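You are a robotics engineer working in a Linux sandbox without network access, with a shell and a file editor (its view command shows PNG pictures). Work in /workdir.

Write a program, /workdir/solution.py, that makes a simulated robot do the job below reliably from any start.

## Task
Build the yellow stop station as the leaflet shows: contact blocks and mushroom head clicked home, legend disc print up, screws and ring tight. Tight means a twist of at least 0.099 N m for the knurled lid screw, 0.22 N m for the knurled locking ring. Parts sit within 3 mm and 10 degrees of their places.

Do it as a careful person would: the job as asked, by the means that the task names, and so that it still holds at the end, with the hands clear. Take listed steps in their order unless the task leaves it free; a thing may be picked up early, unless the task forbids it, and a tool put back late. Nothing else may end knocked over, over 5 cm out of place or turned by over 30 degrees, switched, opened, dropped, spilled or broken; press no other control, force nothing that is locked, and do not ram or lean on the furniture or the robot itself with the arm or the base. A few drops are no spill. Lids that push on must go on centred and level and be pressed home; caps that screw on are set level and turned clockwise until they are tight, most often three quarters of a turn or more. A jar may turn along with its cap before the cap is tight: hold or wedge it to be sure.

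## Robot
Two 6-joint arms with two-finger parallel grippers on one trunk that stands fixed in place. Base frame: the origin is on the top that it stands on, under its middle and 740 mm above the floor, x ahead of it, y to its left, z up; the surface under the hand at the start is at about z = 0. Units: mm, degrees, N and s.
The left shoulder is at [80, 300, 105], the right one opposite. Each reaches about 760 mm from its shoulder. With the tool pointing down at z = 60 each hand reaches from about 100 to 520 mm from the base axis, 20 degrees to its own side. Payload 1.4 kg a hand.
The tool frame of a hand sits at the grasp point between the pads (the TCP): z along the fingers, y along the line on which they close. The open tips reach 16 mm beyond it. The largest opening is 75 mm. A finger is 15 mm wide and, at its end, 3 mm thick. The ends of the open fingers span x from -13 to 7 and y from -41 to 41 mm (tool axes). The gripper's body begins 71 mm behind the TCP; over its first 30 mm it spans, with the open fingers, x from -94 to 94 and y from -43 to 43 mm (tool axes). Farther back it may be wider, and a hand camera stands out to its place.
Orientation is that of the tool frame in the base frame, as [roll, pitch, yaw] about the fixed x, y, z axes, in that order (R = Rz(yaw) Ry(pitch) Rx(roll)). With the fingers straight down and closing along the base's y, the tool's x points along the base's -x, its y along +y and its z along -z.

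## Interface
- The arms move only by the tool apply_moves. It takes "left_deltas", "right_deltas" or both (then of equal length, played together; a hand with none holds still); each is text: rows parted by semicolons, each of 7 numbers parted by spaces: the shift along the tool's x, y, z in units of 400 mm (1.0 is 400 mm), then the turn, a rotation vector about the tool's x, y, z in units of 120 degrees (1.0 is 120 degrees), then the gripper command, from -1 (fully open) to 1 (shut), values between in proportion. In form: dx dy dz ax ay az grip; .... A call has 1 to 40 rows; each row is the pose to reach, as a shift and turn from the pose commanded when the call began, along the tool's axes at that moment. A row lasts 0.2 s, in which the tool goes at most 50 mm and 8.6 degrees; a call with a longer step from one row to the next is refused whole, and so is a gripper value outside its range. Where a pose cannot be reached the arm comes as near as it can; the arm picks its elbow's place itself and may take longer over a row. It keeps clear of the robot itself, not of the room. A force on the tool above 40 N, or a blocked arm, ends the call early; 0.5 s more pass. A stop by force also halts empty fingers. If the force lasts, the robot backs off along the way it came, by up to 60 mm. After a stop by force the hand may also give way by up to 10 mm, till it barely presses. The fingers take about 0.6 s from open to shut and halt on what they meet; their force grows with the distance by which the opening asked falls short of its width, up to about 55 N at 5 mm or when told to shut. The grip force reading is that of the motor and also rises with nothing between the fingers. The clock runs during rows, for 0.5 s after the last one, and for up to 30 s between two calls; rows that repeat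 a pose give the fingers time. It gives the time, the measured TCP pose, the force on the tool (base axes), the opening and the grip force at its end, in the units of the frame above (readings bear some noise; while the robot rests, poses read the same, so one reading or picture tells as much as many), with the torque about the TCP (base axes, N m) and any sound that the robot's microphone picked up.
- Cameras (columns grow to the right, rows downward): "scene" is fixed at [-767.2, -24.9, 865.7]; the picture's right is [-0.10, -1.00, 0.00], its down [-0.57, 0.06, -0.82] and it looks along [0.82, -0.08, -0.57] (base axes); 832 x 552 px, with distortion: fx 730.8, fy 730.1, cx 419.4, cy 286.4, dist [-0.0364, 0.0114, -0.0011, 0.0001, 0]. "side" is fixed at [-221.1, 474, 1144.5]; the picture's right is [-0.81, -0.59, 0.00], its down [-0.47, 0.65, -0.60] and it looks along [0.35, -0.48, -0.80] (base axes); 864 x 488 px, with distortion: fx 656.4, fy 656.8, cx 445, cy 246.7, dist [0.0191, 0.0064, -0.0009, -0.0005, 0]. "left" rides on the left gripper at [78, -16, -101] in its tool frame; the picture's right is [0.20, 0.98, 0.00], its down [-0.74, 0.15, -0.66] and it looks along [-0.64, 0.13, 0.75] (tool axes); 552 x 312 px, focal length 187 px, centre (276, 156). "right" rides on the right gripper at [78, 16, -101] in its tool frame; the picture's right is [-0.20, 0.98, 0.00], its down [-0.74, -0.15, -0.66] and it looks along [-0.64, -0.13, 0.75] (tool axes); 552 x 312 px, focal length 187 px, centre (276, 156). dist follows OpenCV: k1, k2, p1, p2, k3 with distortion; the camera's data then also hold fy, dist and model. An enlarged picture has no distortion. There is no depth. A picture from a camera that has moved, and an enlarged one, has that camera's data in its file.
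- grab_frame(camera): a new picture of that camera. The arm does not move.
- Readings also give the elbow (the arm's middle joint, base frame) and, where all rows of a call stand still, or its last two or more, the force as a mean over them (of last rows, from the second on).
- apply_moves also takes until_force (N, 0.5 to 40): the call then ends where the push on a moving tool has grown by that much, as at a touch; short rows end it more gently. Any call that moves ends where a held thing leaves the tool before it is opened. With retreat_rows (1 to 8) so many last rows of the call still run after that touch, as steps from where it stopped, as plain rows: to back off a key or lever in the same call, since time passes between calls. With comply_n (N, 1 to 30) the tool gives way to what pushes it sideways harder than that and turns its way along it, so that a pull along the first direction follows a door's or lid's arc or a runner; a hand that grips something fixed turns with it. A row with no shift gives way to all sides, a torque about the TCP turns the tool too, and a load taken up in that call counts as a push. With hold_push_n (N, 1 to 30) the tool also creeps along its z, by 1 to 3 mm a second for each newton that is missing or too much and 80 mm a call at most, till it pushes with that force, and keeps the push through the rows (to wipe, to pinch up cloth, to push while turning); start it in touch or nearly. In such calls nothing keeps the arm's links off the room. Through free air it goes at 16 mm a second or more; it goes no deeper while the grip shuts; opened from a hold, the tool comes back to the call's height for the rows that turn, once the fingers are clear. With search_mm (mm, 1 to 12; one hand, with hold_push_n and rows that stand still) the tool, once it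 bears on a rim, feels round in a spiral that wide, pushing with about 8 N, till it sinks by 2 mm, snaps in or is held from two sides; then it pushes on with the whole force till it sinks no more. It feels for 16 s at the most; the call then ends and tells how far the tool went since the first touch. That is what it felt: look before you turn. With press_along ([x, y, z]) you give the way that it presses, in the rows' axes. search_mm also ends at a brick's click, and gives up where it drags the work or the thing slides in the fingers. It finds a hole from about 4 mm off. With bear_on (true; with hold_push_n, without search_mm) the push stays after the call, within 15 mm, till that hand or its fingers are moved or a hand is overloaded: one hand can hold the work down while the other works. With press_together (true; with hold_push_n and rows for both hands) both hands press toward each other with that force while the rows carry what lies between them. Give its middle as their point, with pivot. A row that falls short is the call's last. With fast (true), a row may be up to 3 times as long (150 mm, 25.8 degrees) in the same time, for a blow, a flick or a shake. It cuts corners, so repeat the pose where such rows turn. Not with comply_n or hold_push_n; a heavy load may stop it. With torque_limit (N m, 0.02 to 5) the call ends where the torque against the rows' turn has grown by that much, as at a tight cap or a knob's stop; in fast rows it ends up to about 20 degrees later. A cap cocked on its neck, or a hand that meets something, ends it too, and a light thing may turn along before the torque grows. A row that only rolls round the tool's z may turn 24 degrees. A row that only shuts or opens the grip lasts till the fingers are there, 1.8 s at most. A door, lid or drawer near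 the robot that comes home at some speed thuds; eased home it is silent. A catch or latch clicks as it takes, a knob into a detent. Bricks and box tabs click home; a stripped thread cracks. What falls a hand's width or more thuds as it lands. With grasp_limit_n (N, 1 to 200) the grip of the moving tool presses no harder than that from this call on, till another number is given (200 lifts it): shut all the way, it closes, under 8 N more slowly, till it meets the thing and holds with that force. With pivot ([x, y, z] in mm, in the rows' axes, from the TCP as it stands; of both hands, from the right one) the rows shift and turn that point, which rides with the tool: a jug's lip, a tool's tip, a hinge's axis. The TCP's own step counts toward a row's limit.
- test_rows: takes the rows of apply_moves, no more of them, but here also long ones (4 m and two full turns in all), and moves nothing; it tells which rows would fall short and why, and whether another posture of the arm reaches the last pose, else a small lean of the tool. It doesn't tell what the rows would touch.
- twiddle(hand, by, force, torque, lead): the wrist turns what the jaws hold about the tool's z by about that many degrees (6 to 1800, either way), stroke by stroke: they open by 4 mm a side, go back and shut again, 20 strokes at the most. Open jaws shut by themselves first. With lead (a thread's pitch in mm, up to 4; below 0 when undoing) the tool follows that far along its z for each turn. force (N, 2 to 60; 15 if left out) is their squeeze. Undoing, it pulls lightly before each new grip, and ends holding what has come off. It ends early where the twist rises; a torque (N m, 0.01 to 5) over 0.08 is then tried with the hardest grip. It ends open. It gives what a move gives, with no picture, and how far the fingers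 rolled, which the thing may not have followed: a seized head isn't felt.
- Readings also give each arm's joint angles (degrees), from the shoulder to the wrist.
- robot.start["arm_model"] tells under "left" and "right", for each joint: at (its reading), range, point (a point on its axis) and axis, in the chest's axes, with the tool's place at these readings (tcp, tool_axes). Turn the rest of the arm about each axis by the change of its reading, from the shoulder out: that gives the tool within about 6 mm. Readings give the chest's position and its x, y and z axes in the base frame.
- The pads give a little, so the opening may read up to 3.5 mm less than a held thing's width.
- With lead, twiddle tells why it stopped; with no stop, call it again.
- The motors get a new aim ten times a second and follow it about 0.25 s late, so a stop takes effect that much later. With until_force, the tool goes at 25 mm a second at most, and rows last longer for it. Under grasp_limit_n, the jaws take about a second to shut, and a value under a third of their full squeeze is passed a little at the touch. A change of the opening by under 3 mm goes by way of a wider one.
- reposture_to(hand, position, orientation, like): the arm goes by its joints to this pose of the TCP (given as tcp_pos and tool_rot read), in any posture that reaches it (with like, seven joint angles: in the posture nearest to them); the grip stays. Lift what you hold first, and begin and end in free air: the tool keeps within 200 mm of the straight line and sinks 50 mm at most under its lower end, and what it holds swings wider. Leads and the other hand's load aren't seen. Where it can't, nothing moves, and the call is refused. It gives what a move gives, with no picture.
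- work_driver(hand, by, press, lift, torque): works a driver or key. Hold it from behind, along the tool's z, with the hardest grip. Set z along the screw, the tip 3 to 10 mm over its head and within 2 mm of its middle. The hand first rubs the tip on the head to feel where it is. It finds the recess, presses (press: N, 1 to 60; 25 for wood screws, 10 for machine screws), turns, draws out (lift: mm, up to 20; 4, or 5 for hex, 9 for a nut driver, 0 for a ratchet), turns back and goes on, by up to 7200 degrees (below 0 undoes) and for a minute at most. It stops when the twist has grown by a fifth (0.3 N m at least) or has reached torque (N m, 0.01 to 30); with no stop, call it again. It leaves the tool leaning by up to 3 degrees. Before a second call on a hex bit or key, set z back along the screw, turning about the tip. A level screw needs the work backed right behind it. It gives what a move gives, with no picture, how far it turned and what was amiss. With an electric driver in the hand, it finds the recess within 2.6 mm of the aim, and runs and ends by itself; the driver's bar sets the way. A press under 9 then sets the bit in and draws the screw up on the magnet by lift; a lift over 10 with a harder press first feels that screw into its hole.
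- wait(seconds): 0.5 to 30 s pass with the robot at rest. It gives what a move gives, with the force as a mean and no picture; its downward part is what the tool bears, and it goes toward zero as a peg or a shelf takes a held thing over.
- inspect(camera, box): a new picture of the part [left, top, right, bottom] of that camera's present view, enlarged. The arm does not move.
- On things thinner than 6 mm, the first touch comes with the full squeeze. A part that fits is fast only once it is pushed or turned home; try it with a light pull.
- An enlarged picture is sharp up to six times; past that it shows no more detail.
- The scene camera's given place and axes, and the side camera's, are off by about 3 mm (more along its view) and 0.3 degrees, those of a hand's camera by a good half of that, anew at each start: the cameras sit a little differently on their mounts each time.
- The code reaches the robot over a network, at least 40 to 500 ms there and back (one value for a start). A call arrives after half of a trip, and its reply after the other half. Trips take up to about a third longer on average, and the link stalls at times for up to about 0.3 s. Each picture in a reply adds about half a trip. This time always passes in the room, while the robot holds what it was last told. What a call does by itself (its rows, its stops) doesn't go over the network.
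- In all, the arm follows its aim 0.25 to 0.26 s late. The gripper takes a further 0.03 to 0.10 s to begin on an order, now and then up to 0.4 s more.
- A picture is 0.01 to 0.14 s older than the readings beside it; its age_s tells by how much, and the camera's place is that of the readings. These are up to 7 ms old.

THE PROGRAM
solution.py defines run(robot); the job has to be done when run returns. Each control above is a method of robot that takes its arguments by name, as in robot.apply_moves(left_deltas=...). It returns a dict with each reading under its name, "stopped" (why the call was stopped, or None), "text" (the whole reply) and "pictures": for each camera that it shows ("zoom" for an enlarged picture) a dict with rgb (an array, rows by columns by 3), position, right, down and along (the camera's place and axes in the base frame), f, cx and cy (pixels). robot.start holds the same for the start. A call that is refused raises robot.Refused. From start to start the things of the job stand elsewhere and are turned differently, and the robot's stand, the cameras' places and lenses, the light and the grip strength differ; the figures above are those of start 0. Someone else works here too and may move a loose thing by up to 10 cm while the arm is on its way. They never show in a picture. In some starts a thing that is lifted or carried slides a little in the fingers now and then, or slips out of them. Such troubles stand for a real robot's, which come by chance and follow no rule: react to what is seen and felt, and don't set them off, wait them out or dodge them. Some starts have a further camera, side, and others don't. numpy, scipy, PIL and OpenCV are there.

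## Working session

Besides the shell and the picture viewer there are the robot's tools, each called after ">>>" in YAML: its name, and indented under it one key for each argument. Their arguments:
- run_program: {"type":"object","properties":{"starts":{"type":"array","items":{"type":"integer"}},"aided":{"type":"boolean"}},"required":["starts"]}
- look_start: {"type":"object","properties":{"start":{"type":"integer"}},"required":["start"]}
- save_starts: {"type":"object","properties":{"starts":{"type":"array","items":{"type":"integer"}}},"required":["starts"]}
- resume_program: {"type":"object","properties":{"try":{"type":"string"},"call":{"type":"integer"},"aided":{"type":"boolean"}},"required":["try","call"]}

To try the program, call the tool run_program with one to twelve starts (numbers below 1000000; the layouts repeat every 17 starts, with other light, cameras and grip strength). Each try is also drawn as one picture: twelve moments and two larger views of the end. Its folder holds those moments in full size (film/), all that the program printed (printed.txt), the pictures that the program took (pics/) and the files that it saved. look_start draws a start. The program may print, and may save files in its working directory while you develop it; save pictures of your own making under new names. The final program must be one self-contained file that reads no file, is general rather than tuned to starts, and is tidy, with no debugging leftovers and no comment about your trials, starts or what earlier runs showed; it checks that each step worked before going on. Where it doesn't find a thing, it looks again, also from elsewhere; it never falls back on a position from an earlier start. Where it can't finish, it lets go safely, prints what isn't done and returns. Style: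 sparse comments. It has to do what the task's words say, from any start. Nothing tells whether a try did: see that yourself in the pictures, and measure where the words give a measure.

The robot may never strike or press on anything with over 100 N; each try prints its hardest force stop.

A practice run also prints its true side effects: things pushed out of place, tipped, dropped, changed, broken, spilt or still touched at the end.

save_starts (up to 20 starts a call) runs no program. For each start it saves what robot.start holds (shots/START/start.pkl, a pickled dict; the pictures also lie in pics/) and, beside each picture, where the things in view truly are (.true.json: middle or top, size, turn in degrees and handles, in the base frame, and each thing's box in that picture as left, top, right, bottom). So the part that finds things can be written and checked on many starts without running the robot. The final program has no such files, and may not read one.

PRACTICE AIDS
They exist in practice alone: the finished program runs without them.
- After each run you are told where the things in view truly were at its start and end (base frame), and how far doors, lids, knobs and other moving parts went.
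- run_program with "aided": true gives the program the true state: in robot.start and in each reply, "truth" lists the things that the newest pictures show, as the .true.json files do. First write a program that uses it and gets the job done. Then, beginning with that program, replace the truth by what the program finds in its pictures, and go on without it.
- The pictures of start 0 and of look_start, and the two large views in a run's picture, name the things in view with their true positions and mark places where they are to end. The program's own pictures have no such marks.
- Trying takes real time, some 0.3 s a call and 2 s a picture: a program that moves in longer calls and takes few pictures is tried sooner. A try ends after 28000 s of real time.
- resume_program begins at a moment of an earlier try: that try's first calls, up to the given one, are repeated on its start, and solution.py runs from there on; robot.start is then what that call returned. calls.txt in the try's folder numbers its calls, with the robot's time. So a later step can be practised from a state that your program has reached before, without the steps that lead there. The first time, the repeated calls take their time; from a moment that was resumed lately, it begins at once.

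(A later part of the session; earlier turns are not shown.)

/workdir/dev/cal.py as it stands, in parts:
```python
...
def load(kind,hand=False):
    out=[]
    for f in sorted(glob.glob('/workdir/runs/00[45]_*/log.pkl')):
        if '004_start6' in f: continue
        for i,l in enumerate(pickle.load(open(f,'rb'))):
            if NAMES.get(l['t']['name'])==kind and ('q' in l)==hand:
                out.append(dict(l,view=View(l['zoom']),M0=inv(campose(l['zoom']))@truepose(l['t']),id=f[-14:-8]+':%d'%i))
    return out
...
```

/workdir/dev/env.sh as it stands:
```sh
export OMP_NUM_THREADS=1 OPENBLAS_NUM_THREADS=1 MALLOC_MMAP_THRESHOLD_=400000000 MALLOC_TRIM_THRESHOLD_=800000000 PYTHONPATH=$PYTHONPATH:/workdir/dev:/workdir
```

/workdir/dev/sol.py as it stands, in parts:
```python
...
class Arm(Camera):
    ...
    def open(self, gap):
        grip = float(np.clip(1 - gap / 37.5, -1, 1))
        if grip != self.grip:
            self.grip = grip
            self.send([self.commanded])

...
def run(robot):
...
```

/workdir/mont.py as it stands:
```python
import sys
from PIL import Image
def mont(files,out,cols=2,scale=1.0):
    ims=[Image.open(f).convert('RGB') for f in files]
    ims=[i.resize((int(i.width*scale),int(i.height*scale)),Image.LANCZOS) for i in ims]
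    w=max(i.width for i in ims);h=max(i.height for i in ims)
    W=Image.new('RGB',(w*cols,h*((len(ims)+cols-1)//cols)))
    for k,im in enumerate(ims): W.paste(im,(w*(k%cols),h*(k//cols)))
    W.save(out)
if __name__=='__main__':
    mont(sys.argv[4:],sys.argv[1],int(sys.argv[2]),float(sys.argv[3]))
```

>>> run_program:
  starts: [3,2]

```text
start 3: the program ran to its end; ended at 985 s after 563 calls; force stops 0; side effects: none; picture: runs/023_start3/film.png
truly, at the start (base frame, mm): stop station base middle [380.0, -214.0, 24.0], turned 47.0 degrees; cable grommet middle [440.0, -133.0, 10.0], turned -3.0 degrees; cable grommet middle [239.0, -36.0, 10.0], turned 127.0 degrees; stop station lid middle [459.0, -444.0, 30.0], turned 30.0 degrees; legend disc middle [576.0, -224.0, 31.0], turned -57.0 degrees; contact block middle [323.0, 17.0, 22.0], turned -90.0 degrees; contact block middle [230.0, -163.0, 22.0], turned 19.0 degrees; contact block middle [291.0, -38.0, 22.0], turned 157.0 degrees; knurled lid screw middle [443.0, -54.0, 8.0], turned 10.0 degrees; knurled lid screw middle [303.0, -128.0, 8.0], turned -99.0 degrees; knurled locking ring middle [608.0, -407.0, 5.0], turned 108.0 degrees; mushroom head middle [70.0, -77.0, 11.0], turned -7.0 degrees; screw holder middle [551.0, -186.0, 18.0], turned -57.0 degrees; stop station leaflet middle [563.0, 18.0, 133.0], turned -46.0 degrees
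truly, at the end (base frame, mm): stop station base middle [379.0, -214.0, 24.0], turned 47.0 degrees; cable grommet middle [404.0, -188.0, 32.0], turned 47.0 degrees; cable grommet middle [355.0, -240.0, 32.0], turned 47.0 degrees; stop station lid middle [379.0, -214.0, 73.0], turned 47.0 degrees; legend disc middle [379.0, -215.0, 78.0], turned -14.0 degrees; contact block middle [368.0, -227.0, 35.0], turned -133.0 degrees; contact block middle [379.0, -214.0, 35.0], turned 47.0 degrees; contact block middle [391.0, -202.0, 35.0], turned -133.0 degrees; knurled lid screw middle [380.0, -253.0, 67.0], turned 51.0 degrees; knurled lid screw middle [379.0, -175.0, 67.0], turned 88.0 degrees; knurled locking ring middle [379.0, -214.0, 84.0], turned 128.0 degrees; mushroom head middle [379.0, -214.0, 104.0], turned -34.0 degrees; screw holder middle [551.0, -186.0, 18.0], turned -57.0 degrees; stop station leaflet middle [563.0, 18.0, 133.0], turned -46.0 degrees
the lid is not where it should be; trying again

start 2: the program ran to its end; ended at 1429 s after 1074 calls; force stops 0; side effects: none; picture: runs/023_start2/film.png
truly, at the start (base frame, mm): stop station base middle [330.0, -224.0, 24.0], turned -124.0 degrees; cable grommet middle [426.0, -382.0, 10.0], turned -119.0 degrees; cable grommet middle [281.0, -94.0, 10.0], turned -173.0 degrees; stop station lid middle [202.0, -393.0, 30.0], turned -73.0 degrees; legend disc middle [576.0, -313.0, 31.0], turned -31.0 degrees; contact block middle [217.0, -32.0, 22.0], turned -173.0 degrees; contact block middle [113.0, -76.0, 22.0], turned -55.0 degrees; contact block middle [183.0, -122.0, 22.0], turned -115.0 degrees; knurled lid screw middle [240.0, -154.0, 8.0], turned 156.0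 degrees; knurled lid screw middle [453.0, -477.0, 8.0], turned 23.0 degrees; knurled locking ring middle [617.0, -460.0, 5.0], turned -3.0 degrees; mushroom head middle [157.0, -244.0, 11.0], turned -30.0 degrees; stop station leaflet middle [471.0, 21.0, 133.0], turned -41.0 degrees
truly, at the end (base frame, mm): stop station base middle [328.0, -221.0, 24.0], turned -123.0 degrees; cable grommet middle [308.0, -250.0, 32.0], turned -123.0 degrees; cable grommet middle [347.0, -191.0, 32.0], turned -123.0 degrees; stop station lid middle [328.0, -220.0, 73.0], turned 57.0 degrees; legend disc middle [328.0, -220.0, 79.0], turned 25.0 degrees; contact block middle [337.0, -206.0, 35.0], turned -123.0 degrees; contact block middle [328.0, -221.0, 35.0], turned -123.0 degrees; contact block middle [319.0, -235.0, 35.0], turned -123.0 degrees; knurled lid screw middle [321.0, -182.0, 67.0], turned 109.0 degrees; knurled lid screw middle [335.0, -259.0, 67.0], turned -30.0 degrees; knurled locking ring middle [256.0, -263.0, 16.0], turned -35.0 degrees; mushroom head middle [157.0, -244.0, 11.0], turned -30.0 degrees; stop station leaflet middle [467.0, 18.0, 133.0], turned -39.0 degrees; screw holder middle [538.0, -290.0, 18.0], turned -31.0 degrees
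the red block doesn't go in; trying again
the red block doesn't go in; trying again
the red block doesn't go in; trying again
the screw is not where it should be; trying again
the ring slipped out of the fingers; trying again
the ring or the base is not to be seen; trying again
the ring or the base is not to be seen; trying again
the ring or the base is not to be seen; trying again
the ring or the base is not to be seen; trying again
the ring or the base is not to be seen; trying again
the ring or the base is not to be seen; trying again
the ring or the base is not to be seen; giving up
Not done, as the ring or the base is not to be seen: ring, mushroom head
```

```bash
cd /workdir; grep -v ' ok s=0.[789]' runs/023_start3/log.txt | grep -v ' rec ' | cut -c1-220
```

```text
START 3 layout 3 ['scene', 'side']
  leaflet [564.77  16.   -45.36] [1.06 1.22]
SURVEY 3 [0. 2. 0.] t=51 n=49 base 0/0 lid 1/1 lege 0/0 mush 1/0 red  1/0 red  1/0 gree 2/0 scre 1/0 scre 1/0 grom 1/0 grom 1/1 ring 2/0 hold 4/5 leaf 2/1
CHECKPOINT 49 survey t=51
  plan green block [ 231.52 -165.19    0.  ] right total 3.6 direct lean 12 w 33.6 0.0 None tilt -0.00
  at grasp [-0.29  0.15 -0.13]
  shut 33.0 33.6 51.2
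  target 0 3.6
  miss [-1.4   2.13 10.51  0.22  0.1  -0.01]
  miss [ 0.91  0.63  9.93  0.15 -0.16  0.25]
  miss [-0.89  0.62  9.41  0.05  0.25 -0.07]
  SOUND right 94.2 ['heard: snap']
  press 14 F [1.38, 0.34, 13.5] z 55.8 ['heard: snap']
  lowered 0 [-0.29  0.12  0.26 -0.15 -0.01 -0.08] True
CHECKPOINT 78 DONE green block t=100
  plan red block [292.5  -39.99  -0.  ] right total 4.6 direct lean 12 w 33.6 0.0 None tilt 0.00
  at grasp [0.12 1.02 1.58]
  at grasp [1.5  1.06 1.32]
  at grasp [ 0.46 -0.26 -1.84]
  shut 32.8 33.6 51.1
  target 1 4.2
  miss [-0.58  0.61  9.88  0.14  0.26  0.2 ]
  miss [ 0.63 -0.62 10.48  0.04  0.03  0.01]
  SOUND right 146.5 ['heard: snap']
  press 14 F [2.78, 0.35, 15.91] z 52.9 ['heard: snap']
  lowered 0 [ 0.1   0.21 -0.21  0.07 -0.28 -0.19] True
CHECKPOINT 108 DONE red block t=152
  plan red block [324.55  15.87  -0.01] right total 4.7 direct lean 12 w 33.6 0.0 None tilt -0.00
  at grasp [-0.48 -1.48 -1.69]
  at grasp [-0.78 -1.3  -1.4 ]
  at grasp [-1.01 -0.56 -0.87]
  shut 33.2 33.6 51.5
  target 0 4.7
  miss [-1.54  1.25  9.3   0.33  0.32  0.16]
  miss [ 0.28 -0.16  9.96  0.03 -0.11  0.06]
  SOUND right 195.4 ['heard: snap']
  press 14 F [-0.39, 0.51, 12.24] z 53.6 ['heard: snap']
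  lowered 0 [ 0.07  0.08 -0.16 -0.01 -0.23 -0.36] True
CHECKPOINT 137 DONE red block t=201
  plan grommet [ 440.11 -134.71    0.  ] right total 3.8 direct lean 12 w 21 0.0 None tilt 0.00
  at grasp [ 0.41 -0.27  1.25]
  shut 20.1 21 50.8
  target 1 3.6
  miss [ 1.02  0.39 23.23 -0.04 -0.46 -0.03]
  miss [ 0.82  0.57 23.3   0.09 -0.23  0.08]
  miss [-0.97  1.09 22.13  0.18  0.24  0.12]
  miss [ 0.13  0.4  22.72  0.13  0.    0.04]
  lowered 11.5 [ 0.47 -0.02 12.65 -0.18 -0.22  0.07] False
    best_of grommet [0.85 0.81 0.8  0.43 0.43 0.43 0.41 0.33 0.3 ]
  height grommet 0.85 [-0.01 -0.04  0.04 -0.06  0.16 -0.07]
CHECKPOINT 167 DONE grommet t=248
  plan grommet [238.81 -37.25   0.  ] right total 4.2 direct lean 12 w 21 0.0 None tilt 0.00
  at grasp [ 0.35 -0.59  0.41]
  shut 20.0 21 51.0
  target 0 4.0
  miss [-0.15  1.46 23.99  0.23  0.04  0.22]
  miss [-0.21  0.52 24.05  0.05  0.05  0.17]
  lowered 11.5 [ 0.06 -0.24 12.18 -0.02 -0.05  0.03] False
    best_of grommet [0.97 0.97 0.96 0.44 0.45 0.44 0.33 0.33 0.33]
  height grommet 0.97 [-0.29  0.07  0.4  -0.23 -0.71  0.01]
CHECKPOINT 193 DONE grommet t=292
  plan lid [ 459.15 -445.93   -0.  ] right total 3.6 direct lean 12 w 20.6 0.0 None tilt -0.00
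  fit096 right lid BAD s=0.00 z=0.0 len=439 [ 0. -0.  0.  0. -0.  0.]
TROUBLE the lid is not where it should be t=300
  plan lid [ 437.34 -359.79   -0.06] right total 3.6 direct lean 12 w 20.6 0.0 None tilt -0.00
  at grasp [ 0.07  0.31 -2.48]
  at grasp [-0.53 -0.9  -1.79]
  at grasp [ 0.38  1.21 -1.6 ]
  shut 20.7 20.6 51.0
  target 0 3.5
  miss [-0.63  1.35  8.58  0.26  0.09  0.18]
  miss [-0.85  0.82  9.34  0.14  0.11  0.3 ]
  miss [-0.43 -0.05 10.44  0.06  0.09  0.03]
  press 15 F [-0.47, -0.41, 14.8] z 95.8 []
  lowered 0 [ 0.67 -0.9   4.86 -0.2  -0.59 -0.53] False
  press 22.5 F [2.39, -0.16, 21.05] z 90.1 []
  lowered 0 [-0.68  1.03 -0.63  0.52  0.31 -0.33] False
CHECKPOINT 240 DONE lid t=364
  plan screw [ 293.36 -127.09    7.7 ] right total 9.3 direct lean -35 w 15.4 0.0 None tilt 0.00
  at grasp [-0.82 -1.88 -2.03]
  at grasp [-0.17  0.18 -0.1 ]
  shut 14.6 15.4 50.7
  target 0 6.5
  miss [-1.37  0.51 36.47  0.09  0.15 -0.26]
  miss [ 0.28  0.68 38.27  0.03 -0.05  0.26]
  lowered 27.6 [ 0.39 -0.56 27.81 -0.09 -0.21 -0.17] False
  fit130 right base ok LOOSE s=0.68 z=0.5 len=384 [-0.44  0.31 -0.05 -0.08 -0.05  0.52]
  lowered 14 [ 1.15 -0.84 14.2  -0.   -0.38 -0.62] False
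    best_of screw [0.64 0.61 0.55 0.43 0.34 0.23 0.21 0.19 0.21 0.19 0.19 0.15 0.17 0.17 0.19]
  fit133 right screw ok s=0.64 z=0.7 len=61 [ 0.2  -0.36  0.6  -0.14  0.24 -0.01]
  height screw 0.64 [-0.17 -0.41  0.6  -0.    0.28 -0.01]
  stroke 243 True 14.6 [-0.04, 0.16, 0.04] t=438
  stroke 486 True 14.8 [-0.18, 0.0, 0.05] t=450
  stroke 729 True 14.7 [0.05, -0.05, 0.05] t=462
  stroke 972 True 14.8 [-0.07, 0.21, 0.07] t=474
  stroke 1215 True 14.6 [-0.02, -0.14, 0.03] t=486
  STOP right 498.5 stopped in row 15 (right hand): the torque grew by the amount asked; the commanded pose is now the measured one [] [-2.4, -1.1, 0.6]
  stroke 1449 False 14.8 [0.07, 0.1, -0.1] t=498
  wring [0.06 0.13 0.19 0.23] z 92.0
    best_of screw [0.71 0.73 0.74 0.75 0.2  0.31 0.28 0.26 0.13 0.1  0.08 0.08 0.04 0.04 0.04]
  height screw 0.75 [-0.45 -1.59  3.99  1.06  0.14  0.01]
CHECKPOINT 316 DONE screw t=515
  plan screw [445.47 -65.13   7.7 ] right total 15.8 via table lean 22 w 15.4 0.0 None tilt -0.00
  at grasp [ 1.19 -1.07 -0.28]
  shut 14.3 15.4 51.2
  target table [318.28 -94.6    7.7 ] 14.5 rest 13.9
  plan screw [317.48 -94.05   7.69] right total 8.5 direct lean -35 w 15.4 0.0 None tilt 0.00
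  at grasp [ 0.02 -0.37 -0.49]
  shut 14.4 15.4 51.6
  target 0 6.6
  miss [ 0.01  0.47 38.24 -0.21 -0.04  0.11]
  lowered 27.6 [ 0.52 -0.21 27.44 -0.04 -0.23  0.19] False
  fit160 right base ok s=0.58 z=1.0 len=385 [ 0.24  0.46 -0.13 -0.01 -0.03 -0.02]
  lowered 14 [ 0.38 -0.54 13.41 -0.01 -0.14  0.04] False
    best_of screw [0.6  0.76 0.75 0.45 0.35 0.25 0.22 0.23 0.18 0.18 0.2  0.2  0.19 0.19 0.21]
  height screw 0.76 [ 0.43 -0.15  3.3  -0.59 -0.68 -0.01]
  stroke 243 True 14.8 [-0.13, -0.09, 0.06] t=626
  stroke 486 True 14.8 [0.08, -0.29, 0.11] t=639
  stroke 729 True 14.7 [0.06, -0.3, 0.06] t=651
  stroke 972 True 14.6 [-0.01, -0.2, 0.06] t=664
  stroke 1215 True 14.8 [0.04, 0.23, 0.07] t=677
  STOP right 688.4 stopped in row 15 (right hand): the torque grew by the amount asked; the commanded pose is now the measured one [] [-1.0, 0.1, -0.1]
  stroke 1452 False 14.6 [0.16, 0.02, -0.08] t=688
  wring [0.07 0.01 0.04 0.1  0.11 0.17 0.12 0.18 0.13 0.08 0.18 0.17 0.34] z 92.8
    best_of screw [0.79 0.89 0.94 0.94 0.94 0.2  0.26 0.27 0.24 0.19 0.09 0.12 0.14 0.09 0.06]
  height screw 0.94 [-0.85 -1.43  5.98  0.2  -0.57 -0.06]
CHECKPOINT 419 DONE screw t=713
  plan legend disc [ 577.28 -224.31   30.  ] right total 4.0 direct lean 22 w 56.6 0.0 None tilt 0.00
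  at grasp [ 1.24 -0.62  0.04]
  shut 54.7 56.6 50.6
  fit176 right legend disc(held) ok LOOSE s=0.89 z=1.0 len=137 [ 3.04 -0.13 -0.89 -0.    0.35 -0.01]
  target 0 4.0
  miss [ 0.13 -0.19 19.29  0.12 -0.11 -0.25]
  lowered 7.5 [ 0.07 -0.21  6.44 -0.13 -0.1   0.05] False
    best_of legend disc [0.95 0.95 0.95 0.94 0.24 0.11 0.1 ]
  height legend disc 0.95 [ 0.1  -0.35  0.77 -0.23  0.79  0.05]
CHECKPOINT 445 DONE legend disc t=757
  plan ring [ 610.96 -407.12    0.  ] right total 6.0 direct lean 32 w 31.3 0.0 None tilt -0.00
  fit188 right ring ok s=0.69 z=0.9 len=84 [-0.    0.93 -0.05 -0.06  0.03  0.07]
  at grasp [-0.94  1.39  0.35]
  shut 30.5 31.3 51.3
  target 0 5.4
  fit191 right ring(held) ok s=0.66 z=0.3 len=76 [ 0.02 -0.01 -0.03  0.03  0.06  0.  ]
  fit193 right ring(held) ok s=0.67 z=0.3 len=77 [ 0.01 -0.01 -0.03  0.04  0.05 -0.  ]
  miss [ 0.09  0.88 16.31  0.08  0.07  0.06]
  miss [-0.26  0.21 16.68 -0.1  -0.1   0.03]
  lowered 9.5 [-0.64  0.45  9.64 -0.1  -0.2   0.05] False
  stroke 243 True 30.5 [-0.17, -0.01, 0.08] t=814
  stroke 486 True 30.7 [-0.04, -0.25, 0.07] t=827
  stroke 729 True 30.7 [-0.11, 0.18, 0.08] t=839
  stroke 972 True 30.6 [-0.04, -0.01, 0.13] t=853
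  fit204 right base ok s=0.68 z=0.4 len=441 [-0.3  -0.22 -0.04 -0.02  0.02 -0.07]
  stroke 1215 True 30.8 [-0.11, -0.27, 0.1] t=865
  stroke 1458 True 30.6 [-0.11, 0.08, 0.06] t=879
  stroke 1701 True 30.8 [-0.06, 0.11, 0.09] t=891
  stroke 1944 True 31.0 [-0.02, 0.05, 0.08] t=904
  STOP right 915.8 stopped in row 14 (right hand): the torque grew by the amount asked; the commanded pose is now the measured one [] [-3.6, -0.8, 1.1]
  stroke 2163 False 30.7 [0.02, 0.16, -0.16] t=916
  wring [-0.01  0.18  0.1   0.21  0.25  0.33  0.29  0.28  0.43] z 93.8
    best_of ring [0.4  0.39 0.47 0.44 0.4  0.39]
  fit211 right ring ok s=0.47 z=2.6 len=144 [ 0.42  1.56  1.43 -1.5   0.56 -0.02]
  height ring 0.47 [ 0.81  1.41  6.43 -1.31  0.93 -0.02]
CHECKPOINT 536 DONE ring t=937
  plan mushroom head [ 71.81 -77.49   0.  ] right total 3.7 direct lean 12 w 38.2 0.0 None tilt -0.00
  fit212 right mushroom head ok LOOSE s=0.87 z=1.6 len=117 [ 3.38  0.67  0.8   0.03 -0.05 -0.01]
  fit213 right mushroom head ok s=0.67 z=1.7 len=116 [-0.28 -0.35  0.88 -0.01  0.01 -0.02]
  at grasp [ 0.54  0.16 -0.84]
  shut 36.9 38.2 51.1
  target 0 3.6
  fit217 right base ok s=0.65 z=0.7 len=678 [-0.09 -0.14  0.07  0.06  0.06 -0.04]
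  fit219 right base ok s=0.69 z=1.0 len=632 [0.27 0.59 0.05 0.08 0.06 0.07]
  miss [ 0.18 -0.21 13.54  0.08 -0.1  -0.23]
  SOUND right 974.5 ['heard: snap']
  press 20 F [1.99, 0.42, 19.56] z 111.3 ['heard: snap']
  lowered 0 [ 0.99 -0.89 -0.37  0.04 -0.08 -0.  ] True
CHECKPOINT 561 DONE mushroom head t=980
END 11 t=985 cpu 80
```

View /workdir/runs/023_start3/film.png

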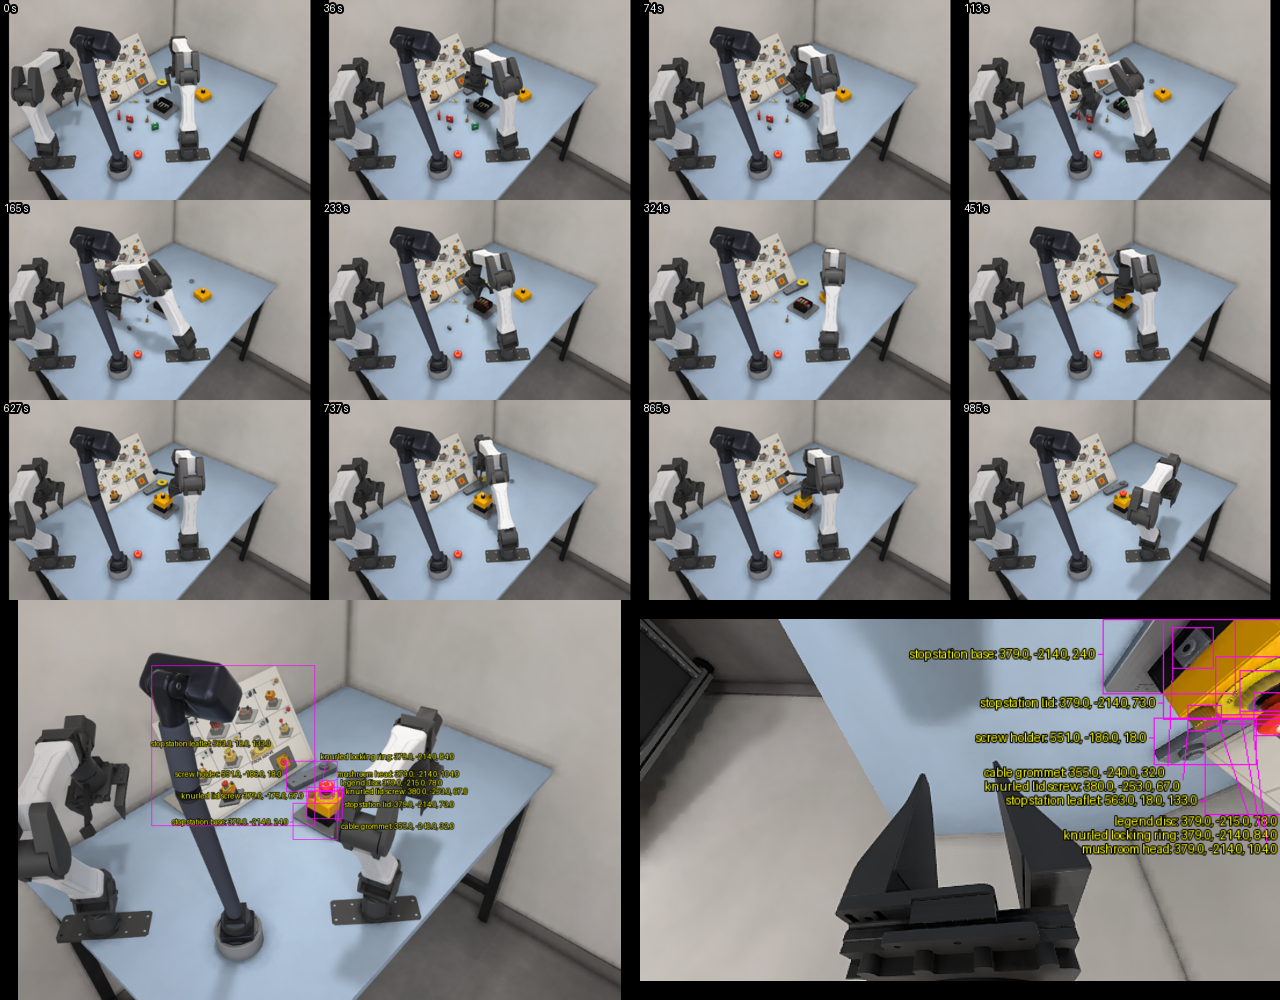

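```bash
cd /workdir && for s in 3 2; do ls -l --time-style=full-iso runs/023_start$s/ | awk '{print $7,$9}' | sort | cut -c1-8,19-; ls -l --time-style=full-iso runs/023_start$s/fits | awk '{print $7,$9}' | sort | sed -n '2p;$p'; done; nproc; du -sh runs
```

```text
 
00:00:00 calls.txt
00:00:00 film.png
20:23:07 solution.py
20:24:51 ck_49.pkl
20:25:53 ck_78.pkl
20:26:59 ck_108.pkl
20:28:03 ck_137.pkl
20:29:05 ck_167.pkl
20:30:01 ck_193.pkl
20:30:12 printed.txt
20:31:30 ck_240.pkl
20:34:27 ck_316.pkl
20:38:19 ck_419.pkl
20:39:08 ck_445.pkl
20:43:07 ck_536.pkl
20:44:03 pics
20:44:04 fits
20:44:08 ck_561.pkl
20:44:11 log.txt
20:45:53 film
20:23:20.270396527 001.jpg
20:44:04.066439393 222.jpg
 
00:00:00 calls.txt
00:00:00 film.png
20:23:06 solution.py
20:24:25 ck_42.pkl
20:25:29 ck_70.pkl
20:29:44 ck_185.pkl
20:30:34 ck_211.pkl
20:31:28 ck_239.pkl
20:32:27 ck_269.pkl
20:33:22 ck_295.pkl
20:36:54 ck_394.pkl
20:40:29 ck_483.pkl
20:41:18 ck_509.pkl
20:41:43 fits
20:55:15 pics
20:55:15 printed.txt
20:55:18 log.txt
21:00:30 film
20:23:16.446396395 001.jpg
20:41:43.368238831 239.jpg
2
1.3G	runs
```

```bash
cd /workdir && grep -v ' ok s=0.[789]' runs/023_start2/log.txt | grep -v ' rec ' | cut -c1-200 | head -230
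```

```text
START 2 layout 2 ['scene']
  leaflet [466.27  23.99 -40.43] [1.24]
SURVEY 2 [-1. -1. -0.] t=49 n=42 base 0/0 lid 1/0 lege 1/0 mush 0/0 red  1/0 red  1/0 gree 0/0 scre 1/0 scre 1/0 grom 2/1 grom 2/0 ring 2/0 hold 2/3 leaf 6/1
CHECKPOINT 42 survey t=49
  plan green block [114.57 -75.03  -0.01] right total 3.2 direct lean 12 w 33.6 0.0 None tilt 0.00
  fit021 right green block ok s=0.67 z=2.1 len=194 [-0.93 -0.31  1.07  0.14 -0.24  0.06]
  at grasp [-0.17  0.09 -0.97]
  shut 33.0 33.6 54.6
  target 0 3.1
  miss [ 1.69 -0.16 10.71 -0.03 -0.17  0.27]
  miss [ 1.05 -0.37 10.57 -0.08 -0.15  0.13]
  miss [ 0.43 -0.35 10.57 -0.01 -0.16 -0.03]
  SOUND right 95.9 ['heard: snap']
  press 14 F [1.87, 0.78, 12.88] z 53.3 ['heard: snap']
  lowered 0 [-0.07  0.07  0.19  0.16 -0.15 -0.03] True
CHECKPOINT 70 DONE green block t=102
  plan red block [ 185.42 -120.75   -0.01] right total 4.0 direct lean 12 w 33.6 0.0 None tilt -0.00
  at grasp [0.02 0.65 0.37]
  shut 33.1 33.6 55.2
  target 0 3.8
  fit039 right red block(held) ok LOOSE s=0.89 z=0.8 len=187 [-1.7   0.23  1.7  -0.16 -0.73 -0.48]
  miss [-0.24 -0.56 10.1   0.05  0.35 -0.07]
  press 14 F [1.09, -0.51, 16.33] z 62.9 []
  lowered 0 [ 1.54 -1.47  8.83 -0.32 -0.75  0.33] False
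  press 21.0 F [0.88, -1.15, 20.92] z 63.0 []
  lowered 0 [ 1.5  -1.52  8.99 -0.47 -0.82 -0.08] False
  press 28 F [2.9, -1.07, 25.93] z 58.8 []
  lowered 0 [ 1.55 -1.55  8.8  -0.47 -0.8   0.01] False
TROUBLE the red block doesn't go in t=153
  target 0 4.1
  miss [ 0.88 -0.73 10.82 -0.03 -0.    0.11]
  miss [ 1.91 -1.81 10.69  0.   -0.17 -0.01]
  miss [ 0.73 -0.41  9.72 -0.04  0.06 -0.22]
  press 14 F [0.93, -0.93, 16.15] z 63.1 []
  lowered 0 [ 1.61 -0.86  8.95 -0.36 -0.77  0.17] False
  press 21.0 F [1.54, -0.77, 21.64] z 62.4 []
  lowered 0 [ 1.68 -0.73  8.84 -0.23 -1.16 -0.18] False
  press 28 F [1.31, -0.86, 24.75] z 58.4 []
  lowered 0 [ 2.   -0.51  8.45  0.38 -1.66 -0.22] False
TROUBLE the red block doesn't go in t=194
  target 0 4.0
  miss [-0.2   0.48  9.75  0.03 -0.06  0.14]
  press 14 F [1.24, -0.25, 17.09] z 63.2 []
  lowered 0 [ 1.59 -0.46  8.82 -0.29 -1.1  -0.34] False
  press 21.0 F [1.41, -0.38, 22.07] z 62.0 []
  lowered 0 [ 1.59 -0.53  8.91 -0.32 -1.19 -0.44] False
  press 28 F [2.35, -2.24, 26.26] z 58.5 []
  lowered 0 [ 1.72 -0.56  8.75 -0.36 -1.22 -0.36] False
TROUBLE the red block doesn't go in t=228
  target table [ 312. -392.    0.] 9.7 rest 9.7
  plan red block [ 312.15 -391.83    0.01] right total 4.0 direct lean 12 w 33.6 0.0 None tilt -0.00
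  at grasp [-0.01 -0.15  0.85]
  shut 32.8 33.6 55.1
  target 0 3.9
  miss [ 0.41 -0.78  9.51 -0.04  0.12 -0.3 ]
  miss [0.74 1.01 9.78 0.02 0.17 0.51]
  miss [-1.2  -0.48 10.13 -0.15  0.16 -0.05]
  miss [ 0.73 -0.85 10.19 -0.12 -0.19 -0.05]
  SOUND right 291.4 ['heard: snap']
  press 14 F [-0.15, -0.32, 11.05] z 57.1 ['heard: snap']
  lowered 0 [-0.43 -0.03  0.39 -0.1  -0.11  0.17] True
CHECKPOINT 185 DONE red block t=297
  plan red block [218.83 -30.71  -0.  ] right total 4.1 direct lean 12 w 33.6 0.0 None tilt -0.00
  fit098 right red block ok s=0.65 z=2.5 len=193 [ 0.24 -0.23  1.24  0.24 -0.06 -0.02]
  at grasp [1.1  1.19 0.4 ]
  shut 33.1 33.6 54.8
  target 0 4.9
  miss [-0.02 -1.58 10.71 -0.2  -0.12  0.04]
  miss [ 0.8  -0.18  9.56  0.04  0.03  0.03]
  SOUND right 333.9 ['heard: snap']
  press 14 F [0.17, -0.83, 15.59] z 53.9 []
  lowered 0 [ 0.28  0.2  -0.44  0.21 -0.34 -0.06] True
CHECKPOINT 211 DONE red block t=342
  plan grommet [282.97 -92.94  -0.  ] right total 3.4 direct lean 12 w 21 0.0 None tilt 0.00
  at grasp [0.28 0.64 2.3 ]
  at grasp [-0.21  0.03  0.84]
  shut 19.8 21 54.9
  target 1 3.2
  miss [-0.22 -0.79 22.9  -0.04  0.11  0.05]
  miss [ 1.02  0.52 21.37  0.09  0.24  0.24]
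  miss [-0.28  0.21 21.82  0.12  0.4  -0.08]
  lowered 11.5 [ 0.88  0.05 13.3  -0.   -0.18  0.04] False
    best_of grommet [0.8  0.8  0.77 0.53 0.49 0.37 0.32 0.29 0.3 ]
  height grommet 0.80 [-0.7   0.11  1.39 -0.13 -0.65 -0.12]
CHECKPOINT 239 DONE grommet t=388
  plan grommet [ 426.71 -380.81    0.  ] right total 3.9 direct lean 12 w 21 0.0 None tilt 0.00
  at grasp [ 0.58 -0.02  1.47]
  at grasp [1.12 0.33 1.16]
  shut 19.7 21 55.1
  target 0 3.4
  miss [ 0.76 -0.36 23.29 -0.21  0.13 -0.04]
  miss [ 0.95 -0.02 22.94  0.01  0.1   0.18]
  miss [ 1.2  -0.13 23.16 -0.11  0.   -0.06]
  miss [ 0.09  0.76 23.11  0.05  0.02  0.36]
  lowered 11.5 [-0.44  0.26 10.43  0.07  0.16 -0.06] False
    best_of grommet [0.96 0.96 0.95 0.44 0.47 0.46 0.31 0.32 0.31]
  height grommet 0.96 [-0.42  0.42  0.62 -0.18 -0.66 -0.19]
CHECKPOINT 269 DONE grommet t=437
  plan lid [ 202.67 -390.95    0.01] right total 3.2 direct lean 12 w 20.6 0.0 None tilt -0.00
  at grasp [ 0.48 -0.17 -0.6 ]
  shut 20.8 20.6 55.1
  target 0 3.1
  miss [-0.29 -0.08 10.2   0.09  0.22 -0.05]
  press 15 F [2.23, 0.72, 13.86] z 92.2 []
  lowered 0 [ 0.11 -0.3  -0.02  0.2   0.14 -0.05] False
CHECKPOINT 295 DONE lid t=487
  plan screw [ 245.88 -142.89    7.7 ] right total 14.9 via table lean 12 w 15.4 0.0 None tilt -0.00
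  at grasp [0.99 0.28 2.26]
  at grasp [0.2  0.27 0.9 ]
  shut 14.7 15.4 55.0
  target table [220.81 -84.81   7.7 ] 13.5 rest 13.1
  plan screw [222.99 -83.7    7.73] right total 7.9 direct lean -35 w 15.4 0.0 None tilt 0.00
  at grasp [ 0.82 -0.29  0.73]
  shut 14.4 15.4 55.2
  target 0 6.2
  miss [-0.92 -0.55 35.75  0.22  0.17  0.03]
  miss [-1.42 -0.7  36.71 -0.03  0.08 -0.21]
  miss [-0.16  0.77 37.67  0.03 -0.23  0.01]
  fit176 right base ok LOOSE s=0.75 z=0.4 len=359 [-0.67  1.09 -0.01 -0.03 -0.02  0.55]
  lowered 27.6 [ 1.   -1.48 28.51 -0.1  -0.03 -0.69] False
  fit178 right base ok s=0.63 z=0.7 len=385 [ 0.26  0.05 -0.05 -0.09 -0.08  0.09]
  lowered 14 [ 1.26 -1.45 16.98 -0.52 -0.5   0.06] False
    best_of screw [0.61 0.61 0.38 0.4  0.35 0.31 0.29 0.23 0.29 0.21 0.22 0.21 0.19 0.2  0.18]
  fit181 right screw ok s=0.61 z=1.0 len=62 [-0.03 -0.59 -0.79  0.36  0.16  0.01]
  height screw 0.61 [-0.29 -0.25  1.71  0.39 -0.04  0.01]
  stroke 246 True 14.7 [-0.17, 0.09, 0.04] t=594
  stroke 492 True 14.7 [-0.04, -0.11, 0.03] t=608
  stroke 738 True 14.6 [-0.1, -0.09, 0.03] t=620
  stroke 984 True 14.7 [-0.13, 0.11, 0.05] t=632
  stroke 1230 True 14.6 [-0.02, 0.22, 0.05] t=646
  STOP right 658.0 stopped in row 14 (right hand): the torque grew by the amount asked; the commanded pose is now the measured one [] [-2.5, -0.2, 0.1]
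  stroke 1446 False 14.9 [-0.04, 0.23, -0.1] t=658
  wring [0.04 0.1  0.15 0.07 0.18 0.12 0.16 0.12 0.24] z 93.8
    best_of screw [0.74 0.73 0.74 0.75 0.3  0.38 0.33 0.33 0.22 0.2  0.11 0.09 0.09 0.07 0.05]
  height screw 0.75 [-0.56 -1.36  4.24  0.92 -0.4   0.01]
CHECKPOINT 394 DONE screw t=678
  plan screw [ 456.29 -485.27    7.69] right total 15.2 via table lean 12 w 15.4 0.0 None tilt 0.00
  fit191 right screw BAD s=0.00 z=0.0 len=112 [ 0. -0.  0.  0.  0. -0.]
TROUBLE the screw is not where it should be t=692
  plan screw [ 530.95 -492.48    7.69] right total 8.8 direct lean -35 w 15.4 0.0 None tilt -0.00
  at grasp [-0.36  1.75  0.33]
  shut 14.3 15.4 55.2
  target 0 6.0
  miss [-0.6  -0.7  37.6  -0.46 -0.24 -0.1 ]
  miss [-0.38  1.11 36.68  0.   -0.05 -0.05]
  miss [-0.44  0.13 38.41 -0.1  -0.02  0.12]
  lowered 27.6 [ 0.67 -0.94 28.64 -0.34 -0.18  0.09] False
  fit209 right base ok s=0.66 z=1.0 len=372 [ 0.3   0.36 -0.16 -0.02 -0.04  0.06]
  lowered 14 [ 0.96 -0.86 15.41 -0.39 -0.14  0.08] False
    best_of screw [0.64 0.76 0.73 0.43 0.35 0.28 0.26 0.26 0.21 0.21 0.22 0.22 0.2  0.24 0.24]
  height screw 0.76 [ 0.51 -0.17  3.22 -0.11 -0.77 -0.02]
  stroke 246 True 15.0 [-0.04, 0.09, 0.08] t=770
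  stroke 492 True 14.8 [-0.09, -0.03, 0.03] t=784
  stroke 738 True 14.8 [-0.14, 0.11, 0.0] t=797
  stroke 984 True 14.8 [0.01, 0.2, 0.06] t=809
  stroke 1230 True 14.8 [0.01, -0.16, 0.06] t=822
  STOP right 835.2 stopped in row 14 (right hand): the torque grew by the amount asked; the commanded pose is now the measured one [] [-1.4, -0.1, 0.1]
  stroke 1446 False 14.7 [0.07, 0.24, -0.11] t=835
  wring [ 0.04 -0.    0.06  0.08  0.06  0.11  0.12  0.15  0.26] z 93.4
    best_of screw [0.76 0.87 0.91 0.93 0.94 0.2  0.28 0.28 0.21 0.16 0.11 0.14 0.14 0.08 0.1 ]
  height screw 0.94 [-1.12 -1.55  6.94  0.96 -0.72 -0.1 ]
CHECKPOINT 483 DONE screw t=855
  plan legend disc [ 576.32 -312.25   29.97] right total 3.6 direct lean 22 w 56.6 0.0 None tilt 0.00
  at grasp [-0.24 -0.78 -4.32]
  at grasp [-1.24 -0.51 -3.89]
  at grasp [-0.21 -0.51 -1.42]
  shut 55.2 56.6 54.8
  target 0 3.5
  miss [ 0.56 -0.33 17.63  0.03  0.09 -0.07]
  lowered 7.5 [ 0.78 -0.83  8.35 -0.18 -0.24 -0.11] False
    best_of legend disc [0.96 0.96 0.96 0.95 0.57 0.12 0.1 ]
  height legend disc 0.96 [ 0.53 -0.76  1.38 -0.21  0.91  0.01]
CHECKPOINT 509 DONE legend disc t=901
  plan ring [ 617.09 -460.19    0.  ] right total 5.4 direct lean 32 w 31.3 0.0 None tilt 0.00
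  fit237 right ring ok LOOSE s=0.71 z=0.5 len=83 [ 0.96  0.33  0.08 -0.04 -0.03 -0.01]
  fit238 right ring ok s=0.67 z=0.8 len=83 [-0.24 -0.44 -0.08 -0.02 -0.01 -0.03]
  at grasp [-1.53  0.01 -2.75]
  at grasp [-0.94  0.76 -0.15]
  shut 30.0 31.3 54.8
  target 0 5.0
  STOP right 929.7 stopped in row 11 (right hand): the held thing left the tool; the commanded pose is now the measured one [] [-8.5, 0.0, -3.2]
TROUBLE the ring slipped out of the fingers t=930
TROUBLE the ring or the base is not to be seen t=999
TROUBLE the ring or the base is not to be seen t=1070
TROUBLE the ring or the base is not to be seen t=1139
TROUBLE the ring or the base is not to be seen t=1207
TROUBLE the ring or the base is not to be seen t=1277
TROUBLE the ring or the base is not to be seen t=1348
TROUBLE the ring or the base is not to be seen t=1419
END 9 t=1429 cpu 172
```

View /workdir/runs/023_start2/film.png

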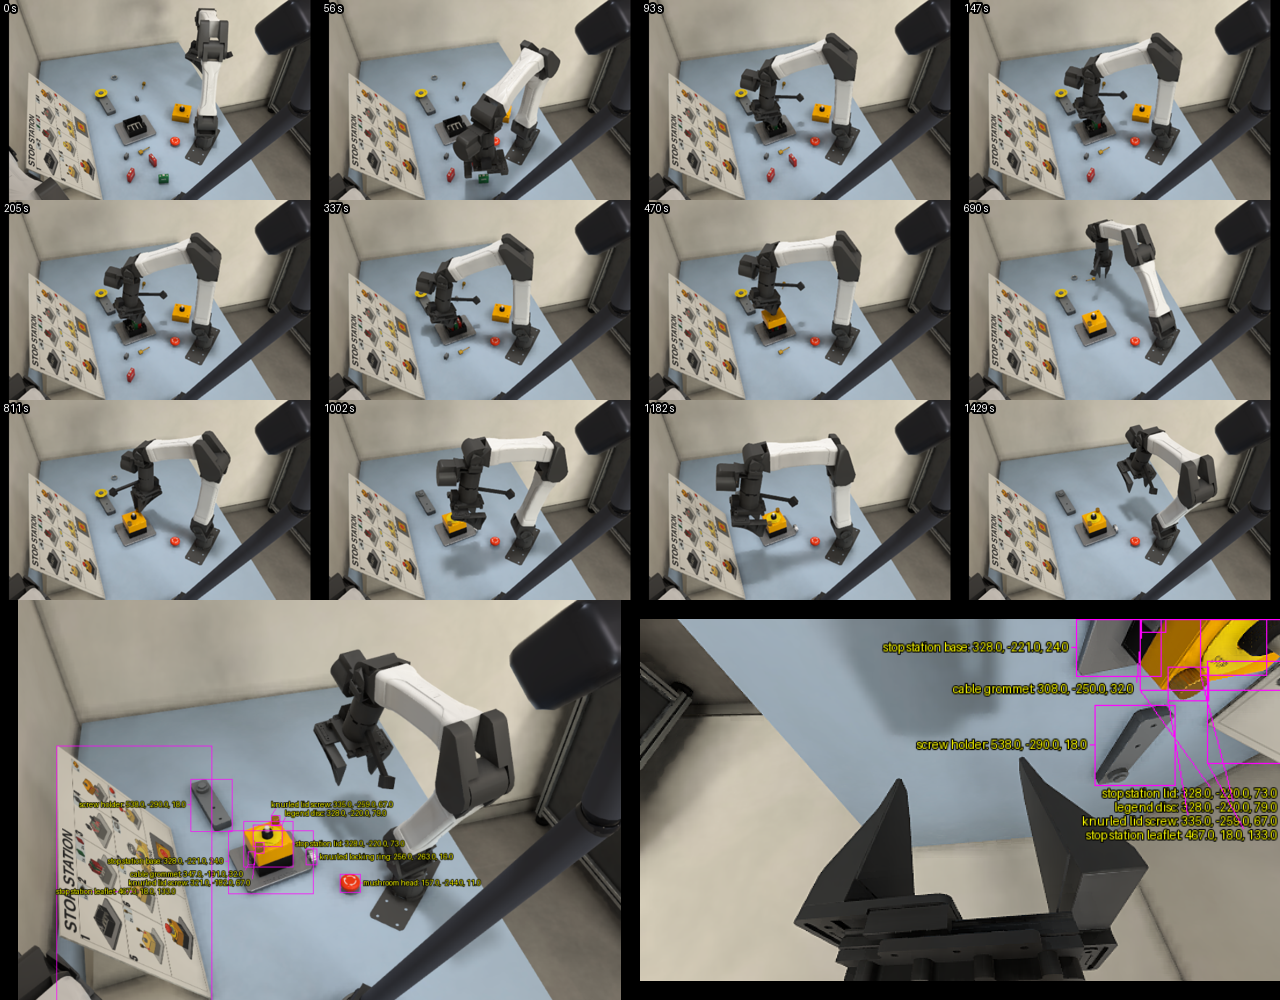

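```bash
cd /workdir && df -h . | tail -1; du -sh runs/023*/*/ ; ls runs/023_start2/pics | head -8; ls runs/023_start2/film; sed -n '505,560p' runs/023_start2/calls.txt | tr '\n' ';'; grep -n -A28 'slipped' runs/023_start2/log.txt | cut -c1-150; python3 mont.py /tmp/m.png 3 1 runs/023_start2/fits/0{39,40,41,42,43,44}.jpg
```

```text
/dev/vda        252G  2.9G   79G   4% /
2.8M	runs/023_start2/film/
10M	runs/023_start2/fits/
183M	runs/023_start2/pics/
2.7M	runs/023_start3/film/
9.7M	runs/023_start3/fits/
59M	runs/023_start3/pics/
000_left.json
000_left.png
000_right.json
000_right.png
000_scene.json
000_scene.png
000_side.json
000_side.png
00_0s.png
01_56s.png
02_93s.png
03_147s.png
04_205s.png
05_337s.png
06_470s.png
07_690s.png
08_811s.png
09_1002s.png
10_1182s.png
11_1429s.png
505 896.7 s apply_moves;506 896.8 s inspect;507 898.6 s apply_moves;508 901.1 s apply_moves;509 901.3 s inspect;510 902.2 s inspect;511 906.8 s apply_moves;512 907.9 s apply_moves;513 908.0 s inspect;514 910.1 s apply_moves;515 912.6 s apply_moves;516 912.7 s inspect;517 915.4 s apply_moves;518 915.5 s inspect;519 918.3 s apply_moves;520 918.4 s inspect;521 921.0 s apply_moves;522 923.0 s apply_moves;523 924.3 s apply_moves;524 926.5 s apply_moves;525 926.6 s inspect;526 929.7 s apply_moves;527 931.1 s apply_moves;528 931.3 s inspect;529 931.7 s inspect;530 931.9 s inspect;531 932.3 s inspect;532 932.7 s inspect;533 933.0 s inspect;534 933.3 s inspect;535 933.7 s inspect;536 934.0 s inspect;537 934.4 s inspect;538 937.0 s apply_moves;539 938.2 s apply_moves;540 938.4 s inspect;541 938.7 s inspect;542 939.0 s inspect;543 939.3 s inspect;544 942.2 s apply_moves;545 942.3 s inspect;546 942.7 s inspect;547 943.0 s inspect;548 945.9 s apply_moves;549 946.0 s inspect;550 946.6 s inspect;551 946.9 s inspect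;552 947.2 s inspect;553 947.5 s inspect;554 947.9 s inspect;555 951.8 s apply_moves;556 951.9 s inspect;557 952.4 s inspect;558 952.7 s inspect;559 953.0 s inspect;560 957.0 s apply_moves;444:TROUBLE the ring slipped out of the fingers t=930
445-    rec right ring [ 642. -126.   10.] merit 0.00 
446-    rec scene ring [ 333. -630.   10.] merit 0.00 
447-    rec scene ring [  18. -465.   10.] merit 0.00 
448-    rec scene ring [ 663. -198.   10.] merit 0.00 
449-    rec scene ring [ 333. -630.   10.] merit 0.00 
450-    rec scene ring [  18. -465.   10.] merit 0.00 
451-    rec scene ring [264.  69.  10.] merit 0.00 
452-    rec right ring [ 297. -750.   10.] merit 0.00 
453-    rec right ring [ 243. -684.   10.] merit 0.00 
454-    rec right ring [ 654. -123.   10.] merit 0.00 
455-    rec right ring [ 657. -141.   10.] merit 0.00 
456-    rec right ring [ 705. -120.   10.] merit 0.00 
457-    rec right ring [ 411. -156.   10.] merit 0.00 
458-    rec scene ring [ 474. -750.   10.] merit 0.00 
459-    rec scene ring [ 264. -264.   10.] merit 0.00 
460-    rec scene ring [ 294. -750.   10.] merit 0.00 
461-    rec right ring [48. 42. 10.] merit 0.00 
462-    rec right ring [ 66. -36.  10.] merit 0.00 
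463-    rec right ring [ 30. 102.  10.] merit 0.00 
464-    rec scene ring [ 270. -513.   10.] merit 0.00 
465-    rec scene ring [ 435. -630.   10.] merit 0.00 
466-    rec scene ring [261.  72.  10.] merit 0.00 
467-    rec right ring [ 129. -576.   10.] merit 0.00 
468-    rec right ring [ 165. -612.   10.] merit 0.00 
469-    rec right ring [ 675. -126.   10.] merit 0.00 
470-    rec right ring [ 696. -162.   10.] merit 0.00 
471-    rec right ring [ 651. -168.   10.] merit 0.00 
472-    rec right ring [ 735. -156.   10.] merit 0.00 
```

```bash
cd /workdir && . dev/env.sh; ls runs/023_start2/pics | grep png | awk 'NR>=1' | wc -l; python3 - <<'E'
import glob,json,os
fs=sorted(glob.glob('/workdir/runs/023_start2/pics/*.json'))
print([os.path.basename(f) for f in fs[200:206]])
for f in fs:
    n=int(os.path.basename(f).split('_')[0])
    if 515<=n<=530: j=json.load(open(f));print(os.path.basename(f),j.get('position'),j.get('f'))
E
```

```text
653
['230_zoom.json', '233_zoom.json', '235_zoom.json', '238_zoom.json', '240_zoom.json', '245_zoom.json']
519_zoom.json [376.5, -321.7, 200.5] 429.8
```

View /tmp/m.png

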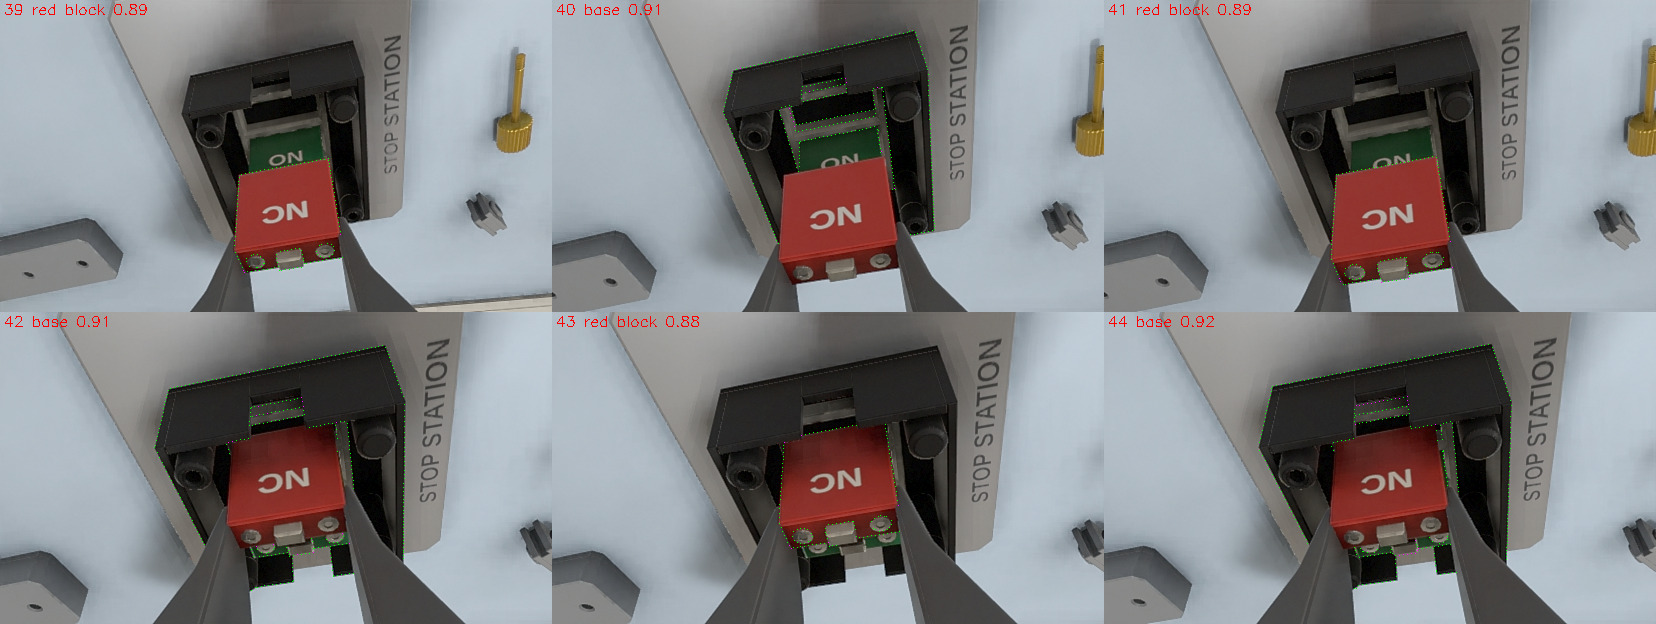

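```bash
cd /workdir && . dev/env.sh; cat > dev/pic.py <<'E'
"pic.py run call0 call1 [cols scale]: montage of the inspect pictures of those calls -> /tmp/m.png"
import sys,glob,os,json,subprocess
d='/workdir/runs/'+sys.argv[1];a,b=int(sys.argv[2]),int(sys.argv[3])
calls=[l.split() for l in open(d+'/calls.txt') if l[0].isdigit()];ins=[(int(c[0]),c[1]) for c in calls if c[-1]=='inspect']
fs=sorted(glob.glob(d+'/pics/*_zoom.png'),key=lambda f:int(os.path.basename(f).split('_')[0]))
ins=ins[len(ins)-len(fs):];sel=[(c,f) for c,f in zip(ins,fs) if a<=c[0]<=b]
for c,f in sel: j=json.load(open(f[:-3]+'json'));print(c,os.path.basename(f),j.get('position'),j.get('f'))
subprocess.run(['python3','/workdir/mont.py','/tmp/m.png']+(sys.argv[4:6] or ['3','1'])+[f for c,f in sel])
E
python3 dev/pic.py 023_start2 520 531
```

```text
(520, '918.4') 574_zoom.png [496.5, -411.7, 72.5] 958.2
(525, '926.6') 579_zoom.png [483.8, -409.0, 101.8] 957.5
(528, '931.3') 582_zoom.png [386.7, -292.7, 176.1] 187.3
(529, '931.7') 583_zoom.png [386.7, -292.7, 176.1] 854.6
(530, '931.9') 584_zoom.png [-116.9, 347.7, 817.6] 717.0
(531, '932.3') 585_zoom.png [-116.9, 347.7, 817.6] 4362.6
```

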